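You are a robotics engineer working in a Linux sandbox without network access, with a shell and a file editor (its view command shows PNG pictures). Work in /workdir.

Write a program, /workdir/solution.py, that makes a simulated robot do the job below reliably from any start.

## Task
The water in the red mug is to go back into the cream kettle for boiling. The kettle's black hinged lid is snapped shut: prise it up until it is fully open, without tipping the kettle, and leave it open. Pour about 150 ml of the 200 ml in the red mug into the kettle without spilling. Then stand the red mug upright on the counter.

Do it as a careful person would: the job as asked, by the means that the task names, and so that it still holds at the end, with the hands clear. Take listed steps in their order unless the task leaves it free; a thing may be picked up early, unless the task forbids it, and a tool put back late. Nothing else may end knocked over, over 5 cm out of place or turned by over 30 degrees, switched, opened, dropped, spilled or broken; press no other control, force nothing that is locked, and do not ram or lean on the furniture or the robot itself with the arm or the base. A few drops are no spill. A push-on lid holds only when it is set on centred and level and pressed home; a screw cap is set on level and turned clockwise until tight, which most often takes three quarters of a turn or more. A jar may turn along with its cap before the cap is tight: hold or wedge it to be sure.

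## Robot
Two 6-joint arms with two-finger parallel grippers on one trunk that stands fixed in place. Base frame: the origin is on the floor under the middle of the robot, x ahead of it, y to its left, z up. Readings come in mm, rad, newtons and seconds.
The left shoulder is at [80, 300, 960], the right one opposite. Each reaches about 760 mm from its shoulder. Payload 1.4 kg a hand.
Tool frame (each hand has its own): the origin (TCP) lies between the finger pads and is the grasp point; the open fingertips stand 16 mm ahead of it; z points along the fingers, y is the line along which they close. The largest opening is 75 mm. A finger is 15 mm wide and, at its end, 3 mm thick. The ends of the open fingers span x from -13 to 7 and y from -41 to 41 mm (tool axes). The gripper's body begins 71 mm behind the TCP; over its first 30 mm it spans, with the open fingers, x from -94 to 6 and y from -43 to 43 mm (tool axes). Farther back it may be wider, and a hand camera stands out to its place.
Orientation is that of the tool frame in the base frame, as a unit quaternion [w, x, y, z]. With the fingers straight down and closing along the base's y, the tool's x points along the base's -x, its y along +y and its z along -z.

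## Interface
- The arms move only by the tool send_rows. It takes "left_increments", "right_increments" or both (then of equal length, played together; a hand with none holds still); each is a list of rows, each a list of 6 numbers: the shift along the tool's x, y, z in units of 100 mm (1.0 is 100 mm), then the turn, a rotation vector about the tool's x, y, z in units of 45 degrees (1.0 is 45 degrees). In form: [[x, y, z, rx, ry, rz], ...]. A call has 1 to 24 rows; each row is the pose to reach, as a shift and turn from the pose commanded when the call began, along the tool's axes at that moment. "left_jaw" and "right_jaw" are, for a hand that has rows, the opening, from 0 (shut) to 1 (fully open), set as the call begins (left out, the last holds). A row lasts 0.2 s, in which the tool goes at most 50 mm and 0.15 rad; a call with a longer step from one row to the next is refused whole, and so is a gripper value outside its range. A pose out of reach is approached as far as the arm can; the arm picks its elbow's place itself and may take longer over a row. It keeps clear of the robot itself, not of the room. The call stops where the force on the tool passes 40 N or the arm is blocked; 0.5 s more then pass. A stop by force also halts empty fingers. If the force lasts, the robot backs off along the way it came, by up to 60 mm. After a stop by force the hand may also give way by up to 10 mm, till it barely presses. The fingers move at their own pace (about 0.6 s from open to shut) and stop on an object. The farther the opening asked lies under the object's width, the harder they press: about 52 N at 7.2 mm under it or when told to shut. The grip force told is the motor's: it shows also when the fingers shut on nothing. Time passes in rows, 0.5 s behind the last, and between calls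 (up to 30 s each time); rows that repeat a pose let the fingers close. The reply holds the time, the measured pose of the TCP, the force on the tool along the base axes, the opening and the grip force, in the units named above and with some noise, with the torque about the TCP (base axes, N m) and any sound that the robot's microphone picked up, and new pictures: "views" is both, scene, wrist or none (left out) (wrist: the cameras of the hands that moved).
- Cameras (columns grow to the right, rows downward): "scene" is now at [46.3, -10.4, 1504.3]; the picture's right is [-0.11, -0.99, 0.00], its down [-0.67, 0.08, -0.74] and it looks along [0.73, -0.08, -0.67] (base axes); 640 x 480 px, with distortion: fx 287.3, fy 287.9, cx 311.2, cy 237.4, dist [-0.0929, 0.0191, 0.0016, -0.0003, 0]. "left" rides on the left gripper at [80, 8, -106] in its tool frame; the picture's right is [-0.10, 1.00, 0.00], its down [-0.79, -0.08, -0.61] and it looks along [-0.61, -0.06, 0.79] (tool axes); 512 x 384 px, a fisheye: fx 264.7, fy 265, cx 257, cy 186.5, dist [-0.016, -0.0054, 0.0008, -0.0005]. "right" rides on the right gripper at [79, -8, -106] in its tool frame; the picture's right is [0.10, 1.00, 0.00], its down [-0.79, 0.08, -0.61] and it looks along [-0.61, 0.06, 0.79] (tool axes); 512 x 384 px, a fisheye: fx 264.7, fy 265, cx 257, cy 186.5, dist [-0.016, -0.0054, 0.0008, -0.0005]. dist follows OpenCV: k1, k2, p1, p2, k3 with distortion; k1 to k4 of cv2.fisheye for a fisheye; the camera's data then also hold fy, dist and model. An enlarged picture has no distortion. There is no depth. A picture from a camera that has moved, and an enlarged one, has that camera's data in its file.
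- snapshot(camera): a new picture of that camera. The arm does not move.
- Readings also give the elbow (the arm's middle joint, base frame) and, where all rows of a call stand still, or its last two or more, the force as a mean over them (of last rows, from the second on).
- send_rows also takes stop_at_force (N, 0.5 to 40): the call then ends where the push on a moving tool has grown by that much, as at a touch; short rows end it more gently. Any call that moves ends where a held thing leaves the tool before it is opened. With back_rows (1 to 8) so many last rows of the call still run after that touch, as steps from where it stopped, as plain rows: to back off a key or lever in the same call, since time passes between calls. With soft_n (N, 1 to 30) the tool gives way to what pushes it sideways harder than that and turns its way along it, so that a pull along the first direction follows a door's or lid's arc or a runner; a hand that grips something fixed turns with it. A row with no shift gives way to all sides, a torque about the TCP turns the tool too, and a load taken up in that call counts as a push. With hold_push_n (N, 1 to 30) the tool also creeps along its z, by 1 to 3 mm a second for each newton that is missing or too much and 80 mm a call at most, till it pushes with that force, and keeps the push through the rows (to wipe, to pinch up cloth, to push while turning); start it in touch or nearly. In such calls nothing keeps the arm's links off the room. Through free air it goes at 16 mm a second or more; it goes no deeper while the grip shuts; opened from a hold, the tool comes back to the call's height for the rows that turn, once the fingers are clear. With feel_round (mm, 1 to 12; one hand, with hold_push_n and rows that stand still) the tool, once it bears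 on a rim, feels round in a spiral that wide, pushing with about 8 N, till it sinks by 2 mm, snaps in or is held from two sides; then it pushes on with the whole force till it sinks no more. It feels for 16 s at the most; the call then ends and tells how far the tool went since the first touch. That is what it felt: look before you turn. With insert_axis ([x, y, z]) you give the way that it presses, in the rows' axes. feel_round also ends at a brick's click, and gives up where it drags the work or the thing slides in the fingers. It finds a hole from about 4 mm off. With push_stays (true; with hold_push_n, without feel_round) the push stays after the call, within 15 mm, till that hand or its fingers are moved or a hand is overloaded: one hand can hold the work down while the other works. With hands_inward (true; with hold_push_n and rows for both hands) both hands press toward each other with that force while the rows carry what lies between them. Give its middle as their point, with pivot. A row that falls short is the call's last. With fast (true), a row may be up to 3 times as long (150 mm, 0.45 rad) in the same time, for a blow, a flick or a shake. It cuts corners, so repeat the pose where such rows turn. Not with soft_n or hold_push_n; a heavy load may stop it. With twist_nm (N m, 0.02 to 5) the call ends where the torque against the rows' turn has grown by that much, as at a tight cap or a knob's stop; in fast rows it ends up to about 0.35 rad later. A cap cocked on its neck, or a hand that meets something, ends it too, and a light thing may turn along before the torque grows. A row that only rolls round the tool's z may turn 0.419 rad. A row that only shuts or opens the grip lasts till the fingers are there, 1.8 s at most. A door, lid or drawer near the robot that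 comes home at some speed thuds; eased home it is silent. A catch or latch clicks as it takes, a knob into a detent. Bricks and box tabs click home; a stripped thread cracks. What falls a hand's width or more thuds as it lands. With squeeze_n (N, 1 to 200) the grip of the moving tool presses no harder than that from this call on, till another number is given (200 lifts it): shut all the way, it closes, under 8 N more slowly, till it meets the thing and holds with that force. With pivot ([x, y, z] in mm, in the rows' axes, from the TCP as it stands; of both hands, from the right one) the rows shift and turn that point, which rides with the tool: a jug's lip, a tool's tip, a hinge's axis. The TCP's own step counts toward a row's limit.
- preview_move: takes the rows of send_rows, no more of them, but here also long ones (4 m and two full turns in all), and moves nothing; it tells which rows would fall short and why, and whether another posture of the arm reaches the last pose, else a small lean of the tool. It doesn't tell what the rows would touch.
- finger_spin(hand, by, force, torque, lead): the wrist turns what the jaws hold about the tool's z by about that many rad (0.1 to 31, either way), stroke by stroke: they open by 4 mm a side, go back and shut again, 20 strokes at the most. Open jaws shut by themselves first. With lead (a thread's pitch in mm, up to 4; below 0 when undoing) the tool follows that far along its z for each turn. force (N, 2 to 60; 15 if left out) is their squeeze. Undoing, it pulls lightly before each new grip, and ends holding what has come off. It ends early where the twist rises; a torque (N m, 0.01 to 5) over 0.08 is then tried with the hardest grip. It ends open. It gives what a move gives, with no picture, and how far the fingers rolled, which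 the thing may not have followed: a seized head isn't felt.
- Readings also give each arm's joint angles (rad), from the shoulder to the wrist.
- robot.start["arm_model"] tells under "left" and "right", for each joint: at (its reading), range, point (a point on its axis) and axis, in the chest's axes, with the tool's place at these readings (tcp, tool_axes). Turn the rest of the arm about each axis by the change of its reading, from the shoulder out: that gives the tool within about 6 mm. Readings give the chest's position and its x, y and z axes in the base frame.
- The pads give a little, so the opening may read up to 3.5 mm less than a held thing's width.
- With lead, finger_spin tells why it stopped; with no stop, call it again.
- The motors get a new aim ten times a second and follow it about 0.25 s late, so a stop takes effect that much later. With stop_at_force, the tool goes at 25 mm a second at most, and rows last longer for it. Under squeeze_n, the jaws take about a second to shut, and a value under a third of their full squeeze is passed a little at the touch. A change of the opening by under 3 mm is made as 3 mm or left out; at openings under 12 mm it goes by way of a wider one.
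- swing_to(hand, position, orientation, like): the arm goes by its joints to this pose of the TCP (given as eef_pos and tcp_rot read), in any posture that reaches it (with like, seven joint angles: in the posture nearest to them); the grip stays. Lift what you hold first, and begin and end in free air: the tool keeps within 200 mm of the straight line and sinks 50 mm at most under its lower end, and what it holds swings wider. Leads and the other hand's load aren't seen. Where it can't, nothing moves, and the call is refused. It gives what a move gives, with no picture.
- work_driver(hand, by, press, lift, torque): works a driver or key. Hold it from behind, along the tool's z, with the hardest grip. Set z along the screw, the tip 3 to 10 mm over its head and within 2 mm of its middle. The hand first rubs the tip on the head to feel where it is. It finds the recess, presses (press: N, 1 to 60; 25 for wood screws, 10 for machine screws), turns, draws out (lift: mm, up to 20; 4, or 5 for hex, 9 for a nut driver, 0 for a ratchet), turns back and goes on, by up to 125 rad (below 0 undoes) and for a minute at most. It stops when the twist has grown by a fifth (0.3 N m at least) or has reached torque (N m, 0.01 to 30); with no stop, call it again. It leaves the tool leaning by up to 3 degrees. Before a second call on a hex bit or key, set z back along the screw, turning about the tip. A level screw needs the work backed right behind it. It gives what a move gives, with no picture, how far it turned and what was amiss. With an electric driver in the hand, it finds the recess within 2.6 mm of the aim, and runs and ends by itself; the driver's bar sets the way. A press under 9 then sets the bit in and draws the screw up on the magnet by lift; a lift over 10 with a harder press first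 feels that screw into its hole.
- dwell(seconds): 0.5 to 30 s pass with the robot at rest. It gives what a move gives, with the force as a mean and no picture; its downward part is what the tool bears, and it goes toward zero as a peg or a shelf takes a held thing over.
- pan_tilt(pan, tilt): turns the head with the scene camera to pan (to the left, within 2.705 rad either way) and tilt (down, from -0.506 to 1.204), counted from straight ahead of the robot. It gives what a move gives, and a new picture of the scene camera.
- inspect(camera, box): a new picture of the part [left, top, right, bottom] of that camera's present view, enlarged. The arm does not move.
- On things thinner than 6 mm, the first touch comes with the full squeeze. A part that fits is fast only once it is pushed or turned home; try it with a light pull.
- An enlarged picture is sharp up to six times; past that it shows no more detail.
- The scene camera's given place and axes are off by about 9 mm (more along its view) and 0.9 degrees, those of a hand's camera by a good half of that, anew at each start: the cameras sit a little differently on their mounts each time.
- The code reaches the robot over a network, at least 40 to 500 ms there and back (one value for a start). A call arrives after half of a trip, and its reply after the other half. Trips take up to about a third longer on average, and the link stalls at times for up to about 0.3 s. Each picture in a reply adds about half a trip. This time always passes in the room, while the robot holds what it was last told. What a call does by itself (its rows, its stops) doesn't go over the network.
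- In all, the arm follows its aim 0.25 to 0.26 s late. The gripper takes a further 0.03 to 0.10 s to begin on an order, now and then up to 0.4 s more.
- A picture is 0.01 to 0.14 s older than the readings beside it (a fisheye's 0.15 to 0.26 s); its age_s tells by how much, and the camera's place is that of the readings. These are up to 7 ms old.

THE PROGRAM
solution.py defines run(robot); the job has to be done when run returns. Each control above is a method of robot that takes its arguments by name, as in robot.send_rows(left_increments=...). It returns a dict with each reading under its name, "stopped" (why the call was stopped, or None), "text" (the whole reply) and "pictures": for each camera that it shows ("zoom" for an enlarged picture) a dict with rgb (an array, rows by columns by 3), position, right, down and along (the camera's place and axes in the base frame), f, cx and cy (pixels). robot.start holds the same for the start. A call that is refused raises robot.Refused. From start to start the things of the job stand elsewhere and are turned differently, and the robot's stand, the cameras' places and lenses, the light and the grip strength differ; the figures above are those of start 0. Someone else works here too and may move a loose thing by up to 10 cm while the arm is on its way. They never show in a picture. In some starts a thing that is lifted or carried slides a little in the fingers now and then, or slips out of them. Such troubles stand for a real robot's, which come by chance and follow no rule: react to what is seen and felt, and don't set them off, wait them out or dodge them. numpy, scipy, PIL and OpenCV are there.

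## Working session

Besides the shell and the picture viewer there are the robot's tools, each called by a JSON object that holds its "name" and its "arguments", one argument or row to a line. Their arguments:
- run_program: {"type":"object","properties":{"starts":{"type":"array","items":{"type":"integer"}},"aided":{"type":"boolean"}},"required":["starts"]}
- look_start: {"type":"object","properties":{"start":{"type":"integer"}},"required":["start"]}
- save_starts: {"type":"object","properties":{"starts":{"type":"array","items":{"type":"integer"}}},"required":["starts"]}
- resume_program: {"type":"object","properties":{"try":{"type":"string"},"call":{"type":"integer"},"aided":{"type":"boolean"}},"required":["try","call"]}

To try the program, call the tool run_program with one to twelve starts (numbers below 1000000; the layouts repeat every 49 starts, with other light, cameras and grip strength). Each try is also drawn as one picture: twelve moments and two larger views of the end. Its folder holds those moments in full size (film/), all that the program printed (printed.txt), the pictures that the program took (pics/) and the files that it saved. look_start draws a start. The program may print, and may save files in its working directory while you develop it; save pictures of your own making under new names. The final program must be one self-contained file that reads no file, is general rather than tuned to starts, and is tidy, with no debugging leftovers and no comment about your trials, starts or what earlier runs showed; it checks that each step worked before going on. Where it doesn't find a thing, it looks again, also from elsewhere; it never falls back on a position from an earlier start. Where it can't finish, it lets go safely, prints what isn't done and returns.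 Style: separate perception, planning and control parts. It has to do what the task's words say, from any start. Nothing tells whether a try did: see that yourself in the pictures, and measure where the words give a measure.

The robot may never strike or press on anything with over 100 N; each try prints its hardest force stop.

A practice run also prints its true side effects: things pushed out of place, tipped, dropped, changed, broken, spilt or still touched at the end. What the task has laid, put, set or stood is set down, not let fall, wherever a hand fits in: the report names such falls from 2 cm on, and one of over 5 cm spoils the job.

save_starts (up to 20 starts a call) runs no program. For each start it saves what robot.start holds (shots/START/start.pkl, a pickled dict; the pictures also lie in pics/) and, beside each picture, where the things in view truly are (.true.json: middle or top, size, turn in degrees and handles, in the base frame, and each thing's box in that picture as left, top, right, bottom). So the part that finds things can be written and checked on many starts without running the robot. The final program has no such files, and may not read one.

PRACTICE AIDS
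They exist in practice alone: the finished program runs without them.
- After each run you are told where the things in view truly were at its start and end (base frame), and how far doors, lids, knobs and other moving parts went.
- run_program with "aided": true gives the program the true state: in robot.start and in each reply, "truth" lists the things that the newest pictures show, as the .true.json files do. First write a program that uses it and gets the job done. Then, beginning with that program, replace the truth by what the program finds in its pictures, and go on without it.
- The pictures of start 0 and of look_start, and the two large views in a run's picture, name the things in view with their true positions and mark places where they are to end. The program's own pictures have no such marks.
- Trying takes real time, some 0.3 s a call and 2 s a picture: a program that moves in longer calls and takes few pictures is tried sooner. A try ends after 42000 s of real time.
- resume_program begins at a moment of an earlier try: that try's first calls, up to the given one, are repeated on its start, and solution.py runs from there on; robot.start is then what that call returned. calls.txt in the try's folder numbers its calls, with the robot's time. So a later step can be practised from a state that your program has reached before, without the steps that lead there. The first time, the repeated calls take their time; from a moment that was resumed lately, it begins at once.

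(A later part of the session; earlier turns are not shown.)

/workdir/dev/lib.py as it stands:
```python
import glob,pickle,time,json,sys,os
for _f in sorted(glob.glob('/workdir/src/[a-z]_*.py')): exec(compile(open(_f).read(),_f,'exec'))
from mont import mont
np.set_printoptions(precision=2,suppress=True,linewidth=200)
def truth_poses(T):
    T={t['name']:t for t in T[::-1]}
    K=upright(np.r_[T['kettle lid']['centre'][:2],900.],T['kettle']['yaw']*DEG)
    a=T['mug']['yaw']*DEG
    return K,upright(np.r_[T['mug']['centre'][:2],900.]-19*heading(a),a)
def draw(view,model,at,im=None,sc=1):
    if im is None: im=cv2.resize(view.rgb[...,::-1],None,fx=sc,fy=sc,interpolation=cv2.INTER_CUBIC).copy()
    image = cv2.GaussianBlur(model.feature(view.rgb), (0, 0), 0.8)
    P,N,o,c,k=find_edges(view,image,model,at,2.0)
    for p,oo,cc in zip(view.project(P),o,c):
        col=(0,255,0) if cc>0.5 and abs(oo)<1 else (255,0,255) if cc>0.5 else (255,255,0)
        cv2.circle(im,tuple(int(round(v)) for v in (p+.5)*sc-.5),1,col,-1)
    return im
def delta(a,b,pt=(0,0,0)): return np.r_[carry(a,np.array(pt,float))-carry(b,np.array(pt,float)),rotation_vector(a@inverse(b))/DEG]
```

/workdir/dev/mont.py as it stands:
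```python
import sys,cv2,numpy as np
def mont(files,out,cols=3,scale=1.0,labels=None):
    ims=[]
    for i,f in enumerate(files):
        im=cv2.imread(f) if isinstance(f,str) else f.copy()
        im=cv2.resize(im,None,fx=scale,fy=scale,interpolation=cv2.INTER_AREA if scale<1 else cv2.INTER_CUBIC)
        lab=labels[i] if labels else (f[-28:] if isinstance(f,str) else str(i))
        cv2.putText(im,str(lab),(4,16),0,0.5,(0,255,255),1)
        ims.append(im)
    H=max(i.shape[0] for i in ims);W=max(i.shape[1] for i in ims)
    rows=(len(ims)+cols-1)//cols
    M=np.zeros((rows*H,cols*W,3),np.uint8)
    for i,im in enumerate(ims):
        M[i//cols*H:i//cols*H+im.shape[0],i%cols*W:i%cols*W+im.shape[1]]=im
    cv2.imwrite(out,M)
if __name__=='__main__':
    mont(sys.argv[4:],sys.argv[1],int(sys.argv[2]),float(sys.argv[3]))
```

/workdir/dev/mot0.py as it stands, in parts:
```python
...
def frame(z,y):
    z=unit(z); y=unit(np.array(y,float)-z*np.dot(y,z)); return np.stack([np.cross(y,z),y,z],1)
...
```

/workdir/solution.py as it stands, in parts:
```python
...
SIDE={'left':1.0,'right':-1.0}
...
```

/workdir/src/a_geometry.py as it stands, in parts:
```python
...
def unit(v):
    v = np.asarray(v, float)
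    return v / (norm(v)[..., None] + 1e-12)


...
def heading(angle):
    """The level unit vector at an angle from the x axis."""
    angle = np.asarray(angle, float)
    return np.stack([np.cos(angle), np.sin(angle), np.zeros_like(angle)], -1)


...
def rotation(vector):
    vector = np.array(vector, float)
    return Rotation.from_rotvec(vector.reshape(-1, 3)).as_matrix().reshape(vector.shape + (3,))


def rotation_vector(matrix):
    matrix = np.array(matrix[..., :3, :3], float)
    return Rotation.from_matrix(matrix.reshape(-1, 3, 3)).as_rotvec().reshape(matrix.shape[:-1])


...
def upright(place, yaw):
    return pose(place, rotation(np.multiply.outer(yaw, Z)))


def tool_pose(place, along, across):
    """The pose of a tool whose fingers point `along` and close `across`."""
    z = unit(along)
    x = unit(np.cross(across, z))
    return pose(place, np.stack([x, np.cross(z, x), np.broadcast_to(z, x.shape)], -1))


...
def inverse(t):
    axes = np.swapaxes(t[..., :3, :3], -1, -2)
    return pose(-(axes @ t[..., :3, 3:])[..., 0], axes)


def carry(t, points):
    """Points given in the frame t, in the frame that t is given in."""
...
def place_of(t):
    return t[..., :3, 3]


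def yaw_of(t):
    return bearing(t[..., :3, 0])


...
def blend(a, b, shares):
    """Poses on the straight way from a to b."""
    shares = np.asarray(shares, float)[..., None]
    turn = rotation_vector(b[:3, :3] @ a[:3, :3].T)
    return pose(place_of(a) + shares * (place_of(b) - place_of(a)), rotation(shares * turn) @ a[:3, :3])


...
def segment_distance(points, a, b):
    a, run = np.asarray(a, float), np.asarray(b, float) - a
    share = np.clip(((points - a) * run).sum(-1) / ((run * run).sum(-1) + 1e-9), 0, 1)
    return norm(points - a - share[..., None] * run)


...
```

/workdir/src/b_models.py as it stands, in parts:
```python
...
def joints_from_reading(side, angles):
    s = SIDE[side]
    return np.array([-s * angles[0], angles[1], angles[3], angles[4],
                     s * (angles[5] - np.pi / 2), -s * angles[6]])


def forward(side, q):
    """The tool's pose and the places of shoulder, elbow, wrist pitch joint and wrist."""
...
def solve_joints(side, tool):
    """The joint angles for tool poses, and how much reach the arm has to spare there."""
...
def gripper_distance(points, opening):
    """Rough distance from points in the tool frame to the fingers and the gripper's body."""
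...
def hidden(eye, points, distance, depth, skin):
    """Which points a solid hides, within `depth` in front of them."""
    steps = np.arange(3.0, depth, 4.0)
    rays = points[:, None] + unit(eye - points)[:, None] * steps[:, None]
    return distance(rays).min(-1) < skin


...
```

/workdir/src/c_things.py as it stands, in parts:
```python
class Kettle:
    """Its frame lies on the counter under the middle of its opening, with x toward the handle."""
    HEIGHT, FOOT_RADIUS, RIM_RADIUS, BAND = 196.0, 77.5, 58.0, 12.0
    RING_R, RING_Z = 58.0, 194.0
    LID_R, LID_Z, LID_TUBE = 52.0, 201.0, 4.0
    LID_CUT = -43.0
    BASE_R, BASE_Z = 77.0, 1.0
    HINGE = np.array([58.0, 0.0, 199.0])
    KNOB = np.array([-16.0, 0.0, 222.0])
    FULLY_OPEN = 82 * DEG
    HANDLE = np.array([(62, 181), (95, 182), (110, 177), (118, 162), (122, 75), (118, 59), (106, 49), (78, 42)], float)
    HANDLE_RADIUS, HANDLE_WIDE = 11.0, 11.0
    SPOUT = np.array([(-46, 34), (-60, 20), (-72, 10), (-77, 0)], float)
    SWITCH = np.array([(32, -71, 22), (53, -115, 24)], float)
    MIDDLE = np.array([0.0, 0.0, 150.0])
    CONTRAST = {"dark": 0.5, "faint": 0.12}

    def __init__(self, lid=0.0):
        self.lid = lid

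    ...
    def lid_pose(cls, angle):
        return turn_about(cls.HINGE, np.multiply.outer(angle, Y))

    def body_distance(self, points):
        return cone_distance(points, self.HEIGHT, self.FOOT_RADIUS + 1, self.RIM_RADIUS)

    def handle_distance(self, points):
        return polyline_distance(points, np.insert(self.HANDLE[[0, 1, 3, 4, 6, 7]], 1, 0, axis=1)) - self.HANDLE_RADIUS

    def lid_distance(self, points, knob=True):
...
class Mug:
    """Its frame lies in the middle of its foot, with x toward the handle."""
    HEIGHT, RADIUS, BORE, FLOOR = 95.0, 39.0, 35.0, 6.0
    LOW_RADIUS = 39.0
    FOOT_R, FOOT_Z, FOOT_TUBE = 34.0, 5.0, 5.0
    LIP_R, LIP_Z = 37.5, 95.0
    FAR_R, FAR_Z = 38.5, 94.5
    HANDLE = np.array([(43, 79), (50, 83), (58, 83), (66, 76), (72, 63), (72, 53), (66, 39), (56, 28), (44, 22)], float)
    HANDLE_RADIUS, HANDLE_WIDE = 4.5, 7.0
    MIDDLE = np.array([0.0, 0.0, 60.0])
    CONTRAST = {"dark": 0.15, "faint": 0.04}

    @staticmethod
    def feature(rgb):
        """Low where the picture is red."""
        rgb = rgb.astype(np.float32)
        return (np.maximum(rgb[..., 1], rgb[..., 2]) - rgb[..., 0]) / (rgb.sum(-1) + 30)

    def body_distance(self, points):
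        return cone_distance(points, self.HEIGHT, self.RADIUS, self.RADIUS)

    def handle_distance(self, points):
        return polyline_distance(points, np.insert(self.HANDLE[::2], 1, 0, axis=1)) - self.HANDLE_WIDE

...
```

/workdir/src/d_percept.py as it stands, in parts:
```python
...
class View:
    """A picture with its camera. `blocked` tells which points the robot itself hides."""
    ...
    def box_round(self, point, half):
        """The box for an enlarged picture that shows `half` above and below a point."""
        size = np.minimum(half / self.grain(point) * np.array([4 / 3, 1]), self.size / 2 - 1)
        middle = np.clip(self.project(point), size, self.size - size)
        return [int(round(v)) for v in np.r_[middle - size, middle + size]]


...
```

View /workdir/out/m1.png

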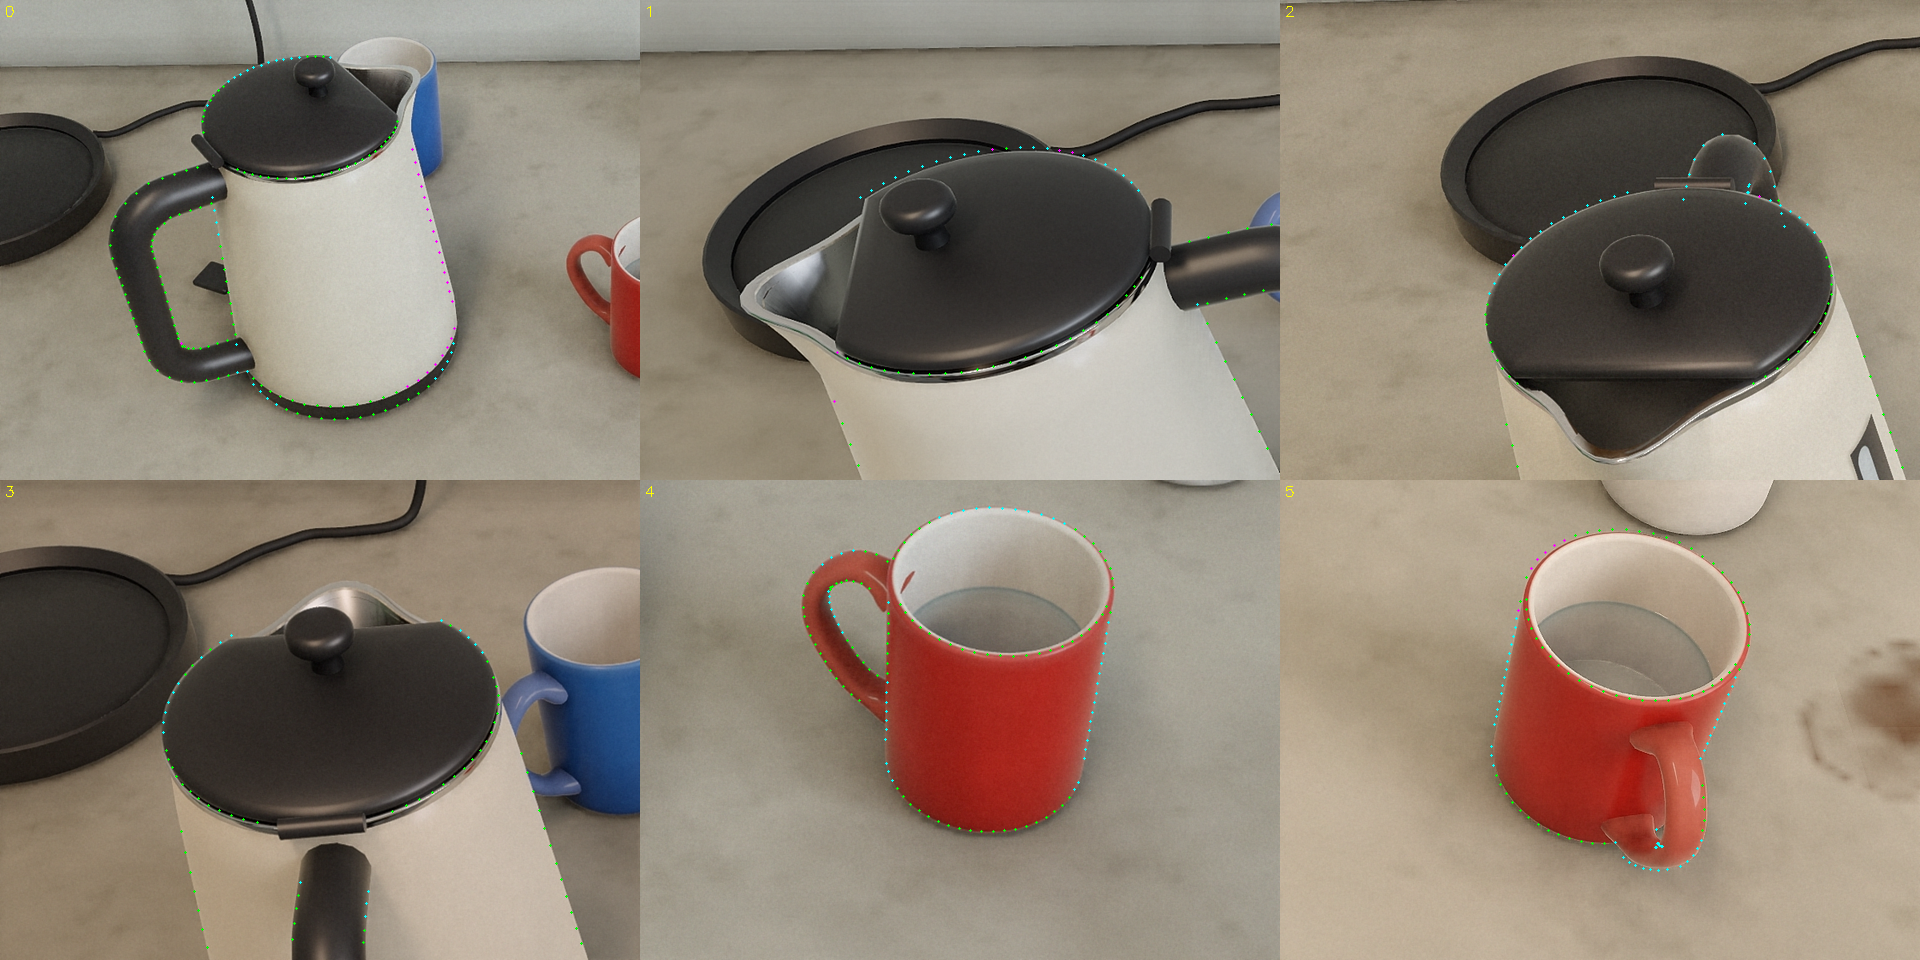

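```bash
cd /workdir/src; python3 - <<'E'
import re
s=open('c_things.py').read()
s=s.replace("196.0, 77.5, 58.0, 12.0","196.0, 79.0, 59.5, 16.5").replace("58.0, 194.0","58.6, 195.7").replace("52.0, 201.0, 4.0","54.4, 198.6, 4.0").replace("77.0, 1.0","77.6, 1.0")
s=re.sub(r"    HANDLE = np.array\(\[\(62.*\n","    HANDLE = np.array([(62, 176.5), (80, 178.5), (96, 179.5), (107.5, 176), (116, 169), (121.5, 156), (123.7, 115),\n                       (126, 75), (124.5, 60), (116, 48.5), (103.5, 42), (79, 36.5)])\n",s)
s=s.replace("self.HANDLE[[0, 1, 3, 4, 6, 7]]","self.HANDLE[[0, 2, 4, 5, 7, 9, 11]]").replace("= 11.0, 11.0","= 11.2, 11.2")
s=re.sub(r"    HANDLE = np.array\(\[\(43.*\n","    HANDLE = np.array([(43.4, 78.3), (51, 81), (58, 80.4), (64.3, 75.8), (69.5, 69), (72.3, 61), (72, 52.5),\n                       (69.3, 44.2), (65, 36.6), (60, 29.3), (53.6, 22.6), (45.8, 18.4)])\n",s)
s=s.replace("self.HANDLE[::2]","self.HANDLE[[0, 2, 4, 6, 9, 11]]").replace("4.5, 7.0","4.2, 7.2").replace("95.0, 39.0, 35.0, 6.0","95.0, 39.5, 35.0, 6.0").replace("LOW_RADIUS = 39.0","LOW_RADIUS = 38.2").replace("34.0, 5.0, 5.0","33.0, 5.0, 5.0").replace("37.5, 95.0","38.1, 95.0").replace("38.5, 94.5","39.5, 95.2").replace('"dark": 0.15, "faint": 0.04','"dark": 0.07, "faint": 0.03')
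open('c_things.py','w').write(s)
E
cat > ../dev/x_ctl.py <<'E'

import pickle
np.set_printoptions(precision=1,suppress=True,linewidth=200)
def reading_pose(rep,side):
    w,x,y,z=rep[side+'_tcp_rot']; return pose(rep[side+'_eef_pos'],Rotation.from_quat([x,y,z,w]).as_matrix())
def delta(a,b,pt=(0,0,0)): return np.r_[carry(a,np.array(pt,float))-carry(b,np.array(pt,float)),rotation_vector(a@inverse(b))/DEG]
class Bot:
    def __init__(s,robot):
        s.r=robot; s.rep=robot.start; s.log=[]; s.T={}
        s.cmd={h:s.pose(h) for h in SIDE}; s.off={h:np.eye(4) for h in SIDE}; s.take(robot.start)
    def take(s,rep):
        s.rep=rep
        for t in rep.get('truth',[])[::-1]:
            if t['name']=='mug' and 'mug' in s.T and t['centre'][0]>600 and t['yaw'] in (38,136) and t['tilt']==0: continue
            s.T[t['name']]=t
        return rep
    def pose(s,h): return reading_pose(s.rep,h)
    def true(s,h): return s.pose(h)@s.off[h]
    def K(s): return upright(np.r_[s.T['kettle']['centre'][:2],900.]-28.5*heading(s.T['kettle']['yaw']*DEG),s.T['kettle']['yaw']*DEG)
    def M(s):
        a=s.T['mug']['yaw']*DEG; return upright(np.r_[s.T['mug']['centre'][:2],900.]-19*heading(a),a)
    def follow(s,h,poses,jaw=None,**kw):
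        for i in range(0,len(poses),24):
            part=np.array(poses[i:i+24]); rel=inverse(s.cmd[h])@part
            a={h+'_increments':np.c_[place_of(rel)/100,rotation_vector(rel)/(np.pi/4)].tolist()}
            if jaw is not None: a[h+'_jaw']=jaw
            s.take(s.r.send_rows(**a,**kw)); s.cmd[h]=part[-1]
            extra=[l for l in s.rep['text'].split('\n') if not l.startswith(('left_','right_','clock','chest','head','left joints','right joints'))]
            if extra: print('   TEXT',extra)
            if s.rep['stopped']:
                print('STOPPED',s.rep['stopped']); s.cmd[h]=s.pose(h); return False
        return True
    def line(s,h,T,step=40,turn=0.13,**kw):
        T=T@inverse(s.off[h]); d,a=gap(s.cmd[h],T); n=int(max(d/step,a/turn))+1
        return s.follow(h,blend(s.cmd[h],T,np.arange(1,n+1)/n),**kw)
    def settle(s,h,T,n=2):
        T=T@inverse(s.off[h])
        for _ in range(n):
            d,a=gap(T,s.pose(h))
            if d<1.5: break
            s.follow(h,[T@inverse(s.pose(h))@s.cmd[h]])
    def jaw(s,h,v,n=4,**kw): return s.follow(h,[s.cmd[h]]*n,jaw=v,**kw)
    def joints(s,h,T,**kw):
        T=T@inverse(s.off[h]); q0=solve_joints(h,s.cmd[h])[0]; q1,m=solve_joints(h,T)
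        print('q',q1/DEG,m)
        n=2
        while True:
            P=forward(h,q0+(q1-q0)*np.linspace(0,1,n+1)[:,None])[0]; d,a=gap(P[:-1],P[1:])
            if d.max()<45 and a.max()<0.14: break
            n+=1
        return s.follow(h,P[1:],**kw)
    def park(s):
        for h in SIDE:
            p=place_of(s.cmd[h])
            if p[2]<950: s.line(h,pose([min(p[0]-30,300),p[1],p[2]+20],s.cmd[h][:3,:3]))
            s.joints(h,forward(h,[SIDE[h]*0.9,-0.1,1.75,1.3,0,0])[0])
    def look(s,h,model,W,slack=(15,15,15,.06,.06,.06),reaches=(25,15,10,6,4,2.5,2,1.5),apply=True):
        pic=s.take(s.r.snapshot(camera=h))['pictures'][h]; T=s.true(h); w=s.rep[h+'_width']
        v=View(pic,T@inverse(s.pose(h)),lambda eye,P: hidden(carry(inverse(T),eye),carry(inverse(T),P),lambda p:gripper_distance(p,w),400,3))
        F,sc=fit(v,model,W,slack,reaches)
        off=inverse(s.pose(h))@W@inverse(F)@T
        if apply: s.off[h]=off
        s.log.append(dict(pic=pic,read=s.pose(h),W=W,off=off,width=w,side=h,model=type(model).__name__,q=joints_from_reading(h,s.rep[h+'_joint angles'])))
        print('look',h,round(sc,2),'off(tool)',delta(off,np.eye(4)),'base',delta(s.pose(h)@off,s.pose(h)))
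    def say(s,h,tag=''):
        print(tag,h,'t',s.rep['clock'],'p-cmd',delta(s.pose(h),s.cmd[h]),'F',s.rep[h+'_force'],'M',s.rep[h+'_moment'],'w',s.rep[h+'_width'],s.rep[h+'_grasp_force'])
    def scene(s,P,half):
        v=View(s.scn); return s.take(s.r.inspect(camera='scene',box=v.box_round(np.array(P,float),half)))['pictures']['zoom']
    def save(s): pickle.dump(s.log,open('log.pkl','wb'))
E
cat > ../dev/mk.sh <<'E'
#!/bin/bash
cat /workdir/src/[a-d]_*.py /workdir/dev/x_ctl.py /workdir/dev/$1 > /workdir/solution.py
E
chmod +x ../dev/mk.sh; cat > ../dev/e1.py <<'E'
def run(robot):
    b=Bot(robot); h='right'; b.park()
    b.scn=b.take(robot.pan_tilt(pan=0.0,tilt=0.85))['pictures']['scene']
    K=b.K(); G=K@tool_pose(Kettle.KNOB,[np.cos(.75),0,-np.sin(.75)],[0,1,0])@pose([0,0,-8])
    b.joints(h,pose([0,-80,30])@G@pose([0,0,-80]))
    for back in (80,40):
        b.line(h,G@pose([0,0,-back])); b.settle(h,G@pose([0,0,-back])); b.look(h,Kettle(),K)
    b.line(h,G,step=10); b.settle(h,G); b.look(h,Kettle(),K); b.settle(h,G)
    b.jaw(h,0,n=5); b.say(h); b.scene(carry(K,Kettle.KNOB),110); b.look(h,Kettle(),K,apply=False)
    C=b.cmd[h]
    for a in (2,4,6,8,10,12,14,16,18,20,24,28):
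        b.follow(h,[K@Kettle.lid_pose(a*DEG)@inverse(K)@C]*3); b.say(h,a)
        b.scene(carry(K,Kettle.MIDDLE),170); k=b.T['kettle']; print('    lid',b.T['kettle lid']['now'],k['centre'],k['tilt'],k['foot_top_z'])
        if k['tilt']>6: break
    b.jaw(h,0.6,n=5); b.scene(carry(K,Kettle.MIDDLE),170); print('    lid',b.T['kettle lid']['now'])
    b.save()
E
../dev/mk.sh e1.py
```

```text
(no output)
```

{"name": "run_program", "arguments": {
  "starts": [17],
  "aided": true
}}

```text
start 17: the program crashed; ended at 12 s after 8 calls; force stops 0; side effects: none; picture: runs/009_start17/film.png
truly, at the start (base frame, mm): kettle lid middle [544.0, 193.0, 1099.0], turned to -0.0 degrees (shut 0.0, open 82.0); mug middle [514.0, -95.0, 947.0], turned 161.0 degrees; kettle middle [548.0, 221.0, 998.0], turned 83.0 degrees; tea counter top [610.0, 50.0, 900.0], turned -90.0 degrees; sponge middle [550.0, 580.0, 916.0]; mug middle [725.0, -220.0, 947.0], turned 38.0 degrees
truly, at the end (base frame, mm): kettle lid middle [544.0, 193.0, 1099.0], turned to -0.0 degrees (shut 0.0, open 82.0); mug middle [514.0, -95.0, 947.0], turned 161.0 degrees; kettle middle [548.0, 221.0, 998.0], turned 83.0 degrees; tea counter top [610.0, 50.0, 900.0], turned -90.0 degrees; mug middle [725.0, 100.0, 947.0], turned 136.0 degrees; kettle switch middle [647.0, 233.0, 922.0], turned to -0.0 degrees (shut 0.0, open 14.0); mug middle [725.0, -220.0, 947.0], turned 38.0 degrees; sponge middle [550.0, 580.0, 916.0]
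truly, parts that move: kettle lid turns from 0 (shut) to 82 (open) degrees: -0 at the start, -0 to -0 on the way, -0 at the end; kettle switch turns from 0 (shut) to 14 (open) degrees: -0 at the start, -0 to -0 on the way, -0 at the end
q [ 51.6  -5.7 100.3  74.5  -0.    0. ] 140.16049872529965
q [-51.6  -5.7 100.3  74.5   0.   -0. ] 140.16049872529965
q [ 27.6  45.2  13.8  89.7  37.1 -44.7] -137.93727593500148
   TEXT ['right hand out of reach, approached as far as the arm can: row 1 (row 1: joint 4 at its end (1 is at the shoulder); short by 31.0 mm and 0.0 rad)']
Traceback (most recent call last):
  File "solution.py", line 577, in run
    b.line(h,G@pose([0,0,-back])); b.settle(h,G@pose([0,0,-back])); b.look(h,Kettle(),K)
                                   ~~~~~~~~^^^^^^^^^^^^^^^^^^^^^^^
  File "solution.py", line 542, in settle
    s.follow(h,[T@inverse(s.pose(h))@s.cmd[h]])
    ~~~~~~~~^^^^^^^^^^^^^^^^^^^^^^^^^^^^^^^^^^^
  File "solution.py", line 528, in follow
    s.take(s.r.send_rows(**a,**kw)); s.cmd[h]=part[-1]
           ~~~~~~~~~~~~~^^^^^^^^^^
Refused: row 1 steps farther than a row can; nothing moved
```

```bash
cd /workdir; R=$(ls -d runs/* | tail -1); head -20 $R/printed.txt; ls $R/pics/*.png | tr '\n' ' '; python3 dev/mont.py out/m1.png 3 1 $(ls $R/pics/*right.png | tail -4) $(ls $R/pics/*zoom*.png | sed -n '1p;$p')
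```

```text
q [ 51.6  -5.7 100.3  74.5  -0.    0. ] 140.16049872529965
q [-51.6  -5.7 100.3  74.5   0.   -0. ] 140.16049872529965
q [ 27.6  45.2  13.8  89.7  37.1 -44.7] -137.93727593500148
   TEXT ['right hand out of reach, approached as far as the arm can: row 1 (row 1: joint 4 at its end (1 is at the shoulder); short by 31.0 mm and 0.0 rad)']
Traceback (most recent call last):
  File "solution.py", line 577, in run
    b.line(h,G@pose([0,0,-back])); b.settle(h,G@pose([0,0,-back])); b.look(h,Kettle(),K)
                                   ~~~~~~~~^^^^^^^^^^^^^^^^^^^^^^^
  File "solution.py", line 542, in settle
    s.follow(h,[T@inverse(s.pose(h))@s.cmd[h]])
    ~~~~~~~~^^^^^^^^^^^^^^^^^^^^^^^^^^^^^^^^^^^
  File "solution.py", line 528, in follow
    s.take(s.r.send_rows(**a,**kw)); s.cmd[h]=part[-1]
           ~~~~~~~~~~~~~^^^^^^^^^^
runs/009_start17/pics/000_left.png runs/009_start17/pics/000_right.png runs/009_start17/pics/000_scene.png runs/009_start17/pics/006_scene.png ls: cannot access 'runs/009_start17/pics/*zoom*.png': No such file or directory
```

View /workdir/out/m1.png

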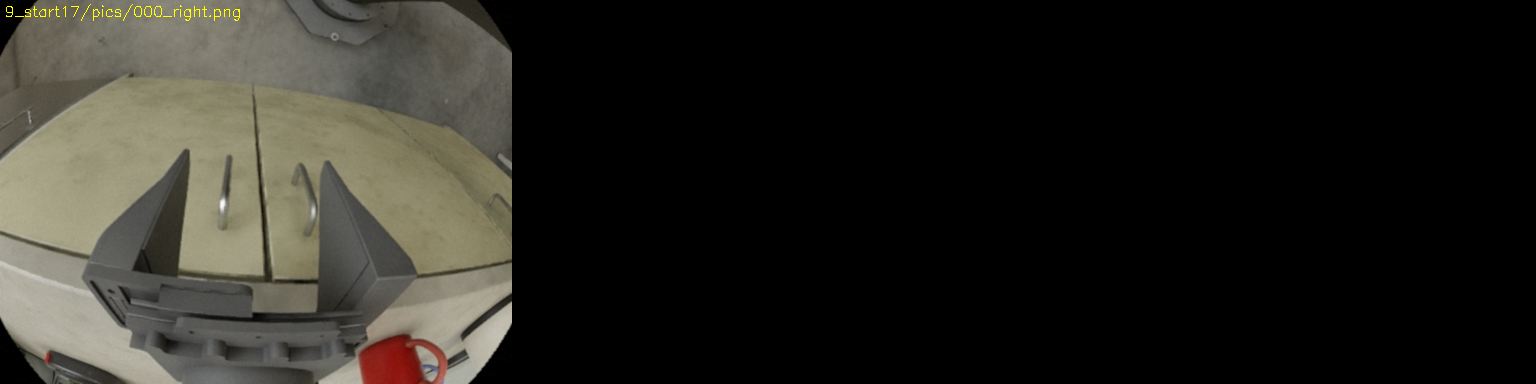

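```bash
cd /workdir/src; cat > e_plan.py <<'E'


# ======================================================================================
# Planning
# ======================================================================================

COUNTER = 900.0


def finger_balls(opening):
    """Balls (x, y, z, radius) that fill the fingers, in the tool frame."""
    one = np.array([(3, 2, 13, 3), (-5, 2, 13, 3), (3, 2.5, 2, 3), (-14, 2.5, 4, 3), (2, 4, -10, 4), (-25, 4, -8, 4),
                    (-12, 4, -9, 4), (0, 7, -25, 7), (-38, 7, -24, 7), (-19, 7, -25, 7),
                    (-4, 12, -45, 12), (-30, 12, -45, 12), (-56, 12, -46, 12)], float) + (0, opening / 2, 0, 0)
    return np.r_[one, one * (1, -1, 1, 1)]


def body_balls(opening):
    """Balls that fill the gripper's body, its motor and its camera."""
    reach = max(45.0, opening / 2 + 31) - 15
    plate = [(x, y, -78, 19) for x in (-10, -44, -79) for y in (-reach, 0, reach)]
    rest = [(-44, 0, -115, 32), (-44, 0, -145, 32), (-80, 0, -108, 17),
            (5, 0, -122, 13), (30, 0, -121, 14), (55, 0, -120, 16), (88, 0, -118, 27)]
    return np.array(plate + rest, float)


def arm_balls(side, q):
    """Middles and radii of balls that fill the arm's links."""
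    tool, joints = forward(side, q)
    shoulder, elbow, knuckle, wrist = np.moveaxis(joints, -2, 0)
    back = unit(np.cross(wrist - knuckle, heading(q[..., 0] + np.pi / 2)))
    middles = [wrist, wrist + 55 * back, knuckle, knuckle + 45 * back]
    middles += [elbow + share * (knuckle - elbow) for share in (0, 0.2, 0.4, 0.6, 0.8)]
    middles += [shoulder + share * (elbow - shoulder) for share in (0.2, 0.45, 0.7)]
    return np.stack(middles, -2), np.array([38, 44, 44, 38, 58, 52, 45, 42, 42, 48, 48, 50], float)


def joint_margin(side, tool):
    """The joint angles for tool poses, and how far they stay from any limit (degrees; reach in 2 mm)."""
    q, spare = solve_joints(side, tool)
    return q, np.minimum(np.minimum(q - JOINT_LOW, JOINT_HIGH - q).min(-1) / DEG, spare / 2)
E
cd ../dev; cat > layouts.py <<'E'
from lib import *
LAY=[truth_poses(json.load(open(f'/workdir/shots/{s}/pics/000_scene.true.json'))['things']) for s in range(49)]
def clear_kettle(K,lid,T,q,side,opening,fingers=True,knob=False):
    k=Kettle(lid); Ki=inverse(K)
    B=body_balls(opening); A,ra=arm_balls(side,q)
    P=carry(Ki,np.concatenate([carry(T,B[:,:3]),A],-2)); r=np.r_[B[:,3],ra]
    f=lambda P,kn: np.minimum.reduce([k.body_distance(P),k.handle_distance(P),k.lid_distance(P,kn),segment_distance(P,[-50,0,180],[-68,0,184])-13,P[...,2]])
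    c=(f(P,True)-r).min(-1)
    F=finger_balls(opening); cf=(f(carry(Ki,carry(T,F[:,:3])),knob)-F[:,3]).min(-1)
    return c,cf
E
cat > s1.py <<'E'
from layouts import *
az,pit,roll=[a.ravel() for a in np.meshgrid(np.arange(0,360,15)*DEG,np.arange(0,75,10)*DEG,np.array([-15,0,15,165,180,195])*DEG,indexing='ij')]
along=heading(az)*np.cos(pit)[:,None]-np.sin(pit)[:,None]*Z
G=tool_pose(Kettle.KNOB,along,heading(az+np.pi/2))@pose((0,0,-8),rotation(np.outer(roll,Z)))
for s,(K,M) in enumerate(LAY):
    out=[]
    for side in SIDE:
        q,m=joint_margin(side,K@G@pose((0,0,-50))); ok=m>5
        best=np.full(len(G),-1.)
        for a in (0,10,20,30,45,60,70,82):
            T=K@Kettle.lid_pose(a*DEG)@G; q,m=joint_margin(side,T); c,cf=clear_kettle(K,a*DEG,T,q,side,25)
            ok&=(m>6)&(c>10)&(cf>0); best[ok]=a
        i=np.argmax(best)
        out.append(f'{side[0]} n0={(best>=0).sum():3d} n30={(best>=30).sum():3d} n82={(best>=82).sum():3d} max={best.max():3.0f}')
    print(s,place_of(K)[:2],round(yaw_of(K)/DEG),*out)
E
python3 s1.py
```

```text
0 [580. 157.] 127 l n0= 58 n30= 50 n82= 22 max= 82 r n0= 18 n30=  9 n82=  7 max= 82
1 [446.  49.] 115 l n0= 77 n30= 61 n82= 24 max= 82 r n0= 96 n30= 64 n82= 32 max= 82
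2 [541. 171.] 120 l n0= 76 n30= 66 n82= 36 max= 82 r n0= 26 n30= 10 n82=  3 max= 82
3 [464. 148.] 88 l n0=111 n30=105 n82= 76 max= 82 r n0= 69 n30= 12 n82=  0 max= 30
4 [541. 279.] -78 l n0=104 n30= 74 n82= 39 max= 82 r n0=  0 n30=  0 n82=  0 max= -1
5 [401. 175.] -89 l n0=111 n30= 84 n82= 34 max= 82 r n0= 43 n30= 39 n82= 14 max= 82
6 [498. 212.] -87 l n0=115 n30= 90 n82= 44 max= 82 r n0= 17 n30= 13 n82=  6 max= 82
7 [551. 188.] -2 l n0=103 n30= 21 n82=  0 max= 30 r n0= 23 n30=  0 n82=  0 max= 10
8 [544. 208.] 121 l n0= 79 n30= 71 n82= 43 max= 82 r n0= 12 n30=  0 n82=  0 max= 20
9 [545. -31.] 77 l n0= 62 n30= 55 n82= 42 max= 82 r n0= 85 n30= 33 n82=  5 max= 82
10 [516. 146.] -56 l n0=109 n30= 45 n82=  3 max= 82 r n0= 43 n30= 36 n82= 31 max= 82
11 [542. 172.] 100 l n0= 92 n30= 86 n82= 61 max= 82 r n0= 30 n30=  0 n82=  0 max= 20
12 [493.  74.] 55 l n0=104 n30= 88 n82= 51 max= 82 r n0= 80 n30=  2 n82=  0 max= 30
13 [565.  78.] 103 l n0= 63 n30= 59 n82= 36 max= 82 r n0= 54 n30= 22 n82=  5 max= 82
14 [576.  90.] 54 l n0= 83 n30= 51 n82= 31 max= 82 r n0= 49 n30=  0 n82=  0 max= 10
15 [535. 145.] 7 l n0=105 n30= 31 n82=  0 max= 45 r n0= 47 n30=  0 n82=  0 max= 20
16 [581.  45.] 95 l n0= 58 n30= 54 n82= 37 max= 82 r n0= 56 n30= 17 n82=  2 max= 82
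17 [544. 193.] 83 l n0=100 n30= 92 n82= 68 max= 82 r n0= 25 n30=  0 n82=  0 max= 10
18 [525. 163.] -173 l n0= 74 n30= 56 n82= 12 max= 82 r n0= 20 n30= 16 n82=  6 max= 82
19 [598. 156.] 134 l n0= 51 n30= 44 n82= 15 max= 82 r n0= 11 n30=  8 n82=  7 max= 82
20 [581.  94.] 143 l n0= 50 n30= 37 n82=  0 max= 70 r n0= 31 n30= 26 n82= 23 max= 82
21 [547. 150.] 80 l n0= 99 n30= 89 n82= 68 max= 82 r n0= 36 n30=  0 n82=  0 max= 20
22 [556. 123.] 90 l n0= 86 n30= 81 n82= 61 max= 82 r n0= 45 n30=  0 n82=  0 max= 20
23 [597. 210.] 178 l n0= 50 n30= 35 n82=  0 max= 60 r n0=  0 n30=  0 n82=  0 max= -1
24 [569. 244.] -175 l n0= 66 n30= 47 n82=  0 max= 70 r n0=  0 n30=  0 n82=  0 max= -1
25 [609. 172.] -101 l n0= 79 n30= 61 n82= 46 max= 82 r n0=  0 n30=  0 n82=  0 max= -1
26 [499. 187.] -96 l n0=114 n30= 96 n82= 55 max= 82 r n0= 19 n30= 15 n82=  5 max= 82
27 [551.  63.] 101 l n0= 65 n30= 60 n82= 37 max= 82 r n0= 60 n30= 29 n82=  6 max= 82
28 [464. 196.] -77 l n0=119 n30= 79 n82= 28 max= 82 r n0= 31 n30= 26 n82= 16 max= 82
29 [531. 119.] -149 l n0= 82 n30= 76 n82= 48 max= 82 r n0= 17 n30= 12 n82=  0 max= 45
30 [564. 144.] 98 l n0= 82 n30= 78 n82= 54 max= 82 r n0= 30 n30=  0 n82=  0 max= 20
31 [536. 295.] -132 l n0= 84 n30= 75 n82= 45 max= 82 r n0=  0 n30=  0 n82=  0 max= -1
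32 [559. 178.] 69 l n0=101 n30= 72 n82= 47 max= 82 r n0= 26 n30=  0 n82=  0 max= 10
33 [526. 219.] -128 l n0= 93 n30= 86 n82= 57 max= 82 r n0=  0 n30=  0 n82=  0 max= -1
34 [589. 116.] -79 l n0= 82 n30= 40 n82= 12 max= 82 r n0= 22 n30= 19 n82= 16 max= 82
35 [554. 135.] 82 l n0= 93 n30= 86 n82= 66 max= 82 r n0= 41 n30=  0 n82=  0 max= 20
36 [512.  57.] 19 l n0=102 n30= 45 n82=  7 max= 82 r n0= 80 n30=  4 n82=  0 max= 30
37 [566. 143.] 33 l n0=100 n30= 38 n82=  8 max= 82 r n0= 32 n30=  0 n82=  0 max= 10
38 [507. 163.] -73 l n0=108 n30= 64 n82= 19 max= 82 r n0= 34 n30= 29 n82= 22 max= 82
39 [597. 110.] -48 l n0= 81 n30= 13 n82=  0 max= 30 r n0= 26 n30= 16 n82= 11 max= 82
40 [539. 282.] 102 l n0= 99 n30= 94 n82= 69 max= 82 r n0=  0 n30=  0 n82=  0 max= -1
41 [562. 184.] -162 l n0= 66 n30= 56 n82= 18 max= 82 r n0=  3 n30=  1 n82=  0 max= 60
42 [505. 152.] 56 l n0=104 n30= 79 n82= 39 max= 82 r n0= 56 n30=  0 n82=  0 max= 20
43 [519. 122.] 135 l n0= 74 n30= 56 n82= 12 max= 82 r n0= 52 n30= 39 n82= 31 max= 82
44 [569. 167.] 2 l n0= 96 n30= 16 n82=  0 max= 30 r n0= 26 n30=  0 n82=  0 max= 10
45 [538. 119.] -89 l n0=101 n30= 64 n82= 25 max= 82 r n0= 32 n30= 28 n82= 17 max= 82
46 [581.  12.] 68 l n0= 63 n30= 52 n82= 42 max= 82 r n0= 68 n30= 10 n82=  0 max= 30
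47 [604. 123.] 90 l n0= 68 n30= 63 n82= 49 max= 82 r n0= 24 n30=  0 n82=  0 max= 10
48 [541. 193.] -153 l n0= 76 n30= 66 n82= 33 max= 82 r n0=  3 n30=  1 n82=  0 max= 45
```

```bash
cd /workdir/dev; sed -i 's/\[a-d\]/[a-e]/' mk.sh; sed -n '/^def clear_kettle/,$p' layouts.py >> x_ctl.py; cat >> x_ctl.py <<'E'
def knob_grasp(K,side,angles=(0,10,20,30,45,60,70,82)):
    az,pit=[a.ravel() for a in np.meshgrid(np.arange(0,360,10)*DEG,np.arange(20,75,5)*DEG,indexing='ij')]
    along=heading(az)*np.cos(pit)[:,None]-np.sin(pit)[:,None]*Z
    G=tool_pose(Kettle.KNOB,along,heading(az+np.pi/2))@pose((0,0,-6))
    q,sc=joint_margin(side,K@G@pose((0,0,-70))); sc=sc+3
    for a in angles:
        T=K@Kettle.lid_pose(a*DEG)@G; q,m=joint_margin(side,T); c,cf=clear_kettle(K,a*DEG,T,q,side,25)
        sc=np.minimum.reduce([sc,m,c,cf*10+5])
    i=np.argmax(sc); print('grasp',az[i]/DEG,pit[i]/DEG,sc[i]); return G[i]
E
cat > e1.py <<'E'
def run(robot):
    b=Bot(robot); h='left'; b.park()
    b.scn=b.take(robot.pan_tilt(pan=0.0,tilt=0.85))['pictures']['scene']
    K=b.K(); G=K@knob_grasp(K,h)
    b.joints(h,pose([0,0,20])@G@pose([0,0,-110]))
    for back in (70,35):
        b.line(h,G@pose([0,0,-back])); b.settle(h,G@pose([0,0,-back])); b.look(h,Kettle(),K)
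    b.line(h,G,step=10); b.settle(h,G); b.look(h,Kettle(),K); b.settle(h,G)
    b.jaw(h,0,n=5); b.say(h); b.scene(carry(K,Kettle.KNOB),110); b.look(h,Kettle(),K,apply=False)
    C=b.cmd[h]
    for a in (2,4,6,8,10,12,14,16,18,20,24,28):
        b.follow(h,[K@Kettle.lid_pose(a*DEG)@inverse(K)@C]*3); b.say(h,a)
        b.scene(carry(K,Kettle.MIDDLE),170); k=b.T['kettle']; print('    lid',b.T['kettle lid']['now'],k['centre'],k['tilt'],k['foot_top_z'])
        if k['tilt']>6: break
    b.jaw(h,0.6,n=5); b.scene(carry(K,Kettle.MIDDLE),170); print('    lid',b.T['kettle lid']['now'])
    b.save()
E
./mk.sh e1.py
```

```text
(no output)
```

{"name": "run_program", "arguments": {
  "starts": [17],
  "aided": true
}}

```text
start 17: the program crashed; ended at 12 s after 9 calls; force stops 0; side effects: none; picture: runs/010_start17/film.png
truly, at the start (base frame, mm): kettle lid middle [544.0, 193.0, 1099.0], turned to -0.0 degrees (shut 0.0, open 82.0); mug middle [514.0, -95.0, 947.0], turned 161.0 degrees; kettle middle [548.0, 221.0, 998.0], turned 83.0 degrees; tea counter top [610.0, 50.0, 900.0], turned -90.0 degrees; sponge middle [550.0, 580.0, 916.0]; mug middle [725.0, -220.0, 947.0], turned 38.0 degrees
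truly, at the end (base frame, mm): kettle lid middle [544.0, 193.0, 1099.0], turned to -0.0 degrees (shut 0.0, open 82.0); mug middle [514.0, -95.0, 947.0], turned 161.0 degrees; kettle middle [548.0, 221.0, 998.0], turned 83.0 degrees; tea counter top [610.0, 50.0, 900.0], turned -90.0 degrees; mug middle [725.0, 100.0, 947.0], turned 136.0 degrees
truly, parts that move: kettle lid turns from 0 (shut) to 82 (open) degrees: -0 at the start, -0 to -0 on the way, -0 at the end
q [ 51.6  -5.7 100.3  74.5  -0.    0. ] 140.16049872529965
q [-51.6  -5.7 100.3  74.5   0.   -0. ] 140.16049872529965
grasp 280.0 20.0 41.35424871285972
q [-30.4 -11.7  94.3  30.9  31.1 -12.7] 122.31278907138915
Traceback (most recent call last):
  File "solution.py", line 635, in run
    b.line(h,G@pose([0,0,-back])); b.settle(h,G@pose([0,0,-back])); b.look(h,Kettle(),K)
                                                                    ~~~~~~^^^^^^^^^^^^^^
  File "solution.py", line 600, in look
    pic=s.take(s.r.snapshot(camera=h))['pictures'][h]; T=s.true(h); w=s.rep[h+'_width']
                                                         ~~~~~~^^^
  File "solution.py", line 560, in true
    def true(s,h): return s.pose(h)@s.off[h]
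                          ~~~~~~^^^
  File "solution.py", line 559, in pose
    def pose(s,h): return reading_pose(s.rep,h)
                          ~~~~~~~~~~~~^^^^^^^^^
  File "solution.py", line 547, in reading_pose
    w,x,y,z=rep[side+'_tcp_rot']; return pose(rep[side+'_eef_pos'],Rotation.from_quat([x,y,z,w]).as_matrix())
            ~~~^^^^^^^^^^^^^^^^^
KeyError: 'left_tcp_rot'
```

```bash
cd /workdir; R=$(ls -d runs/* | tail -1); head -22 $R/printed.txt; python3 dev/mont.py out/m1.png 3 1 $(ls $R/pics/*left.png | tail -4) $(ls $R/pics/*zoom*.png | sed -n '1p;$p')
```

```text
q [ 51.6  -5.7 100.3  74.5  -0.    0. ] 140.16049872529965
q [-51.6  -5.7 100.3  74.5   0.   -0. ] 140.16049872529965
grasp 280.0 20.0 41.35424871285972
q [-30.4 -11.7  94.3  30.9  31.1 -12.7] 122.31278907138915
Traceback (most recent call last):
  File "solution.py", line 635, in run
    b.line(h,G@pose([0,0,-back])); b.settle(h,G@pose([0,0,-back])); b.look(h,Kettle(),K)
                                                                    ~~~~~~^^^^^^^^^^^^^^
  File "solution.py", line 600, in look
    pic=s.take(s.r.snapshot(camera=h))['pictures'][h]; T=s.true(h); w=s.rep[h+'_width']
                                                         ~~~~~~^^^
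  File "solution.py", line 560, in true
    def true(s,h): return s.pose(h)@s.off[h]
                          ~~~~~~^^^
  File "solution.py", line 559, in pose
    def pose(s,h): return reading_pose(s.rep,h)
                          ~~~~~~~~~~~~^^^^^^^^^
  File "solution.py", line 547, in reading_posels: cannot access 'runs/010_start17/pics/*zoom*.png': No such file or directory
```

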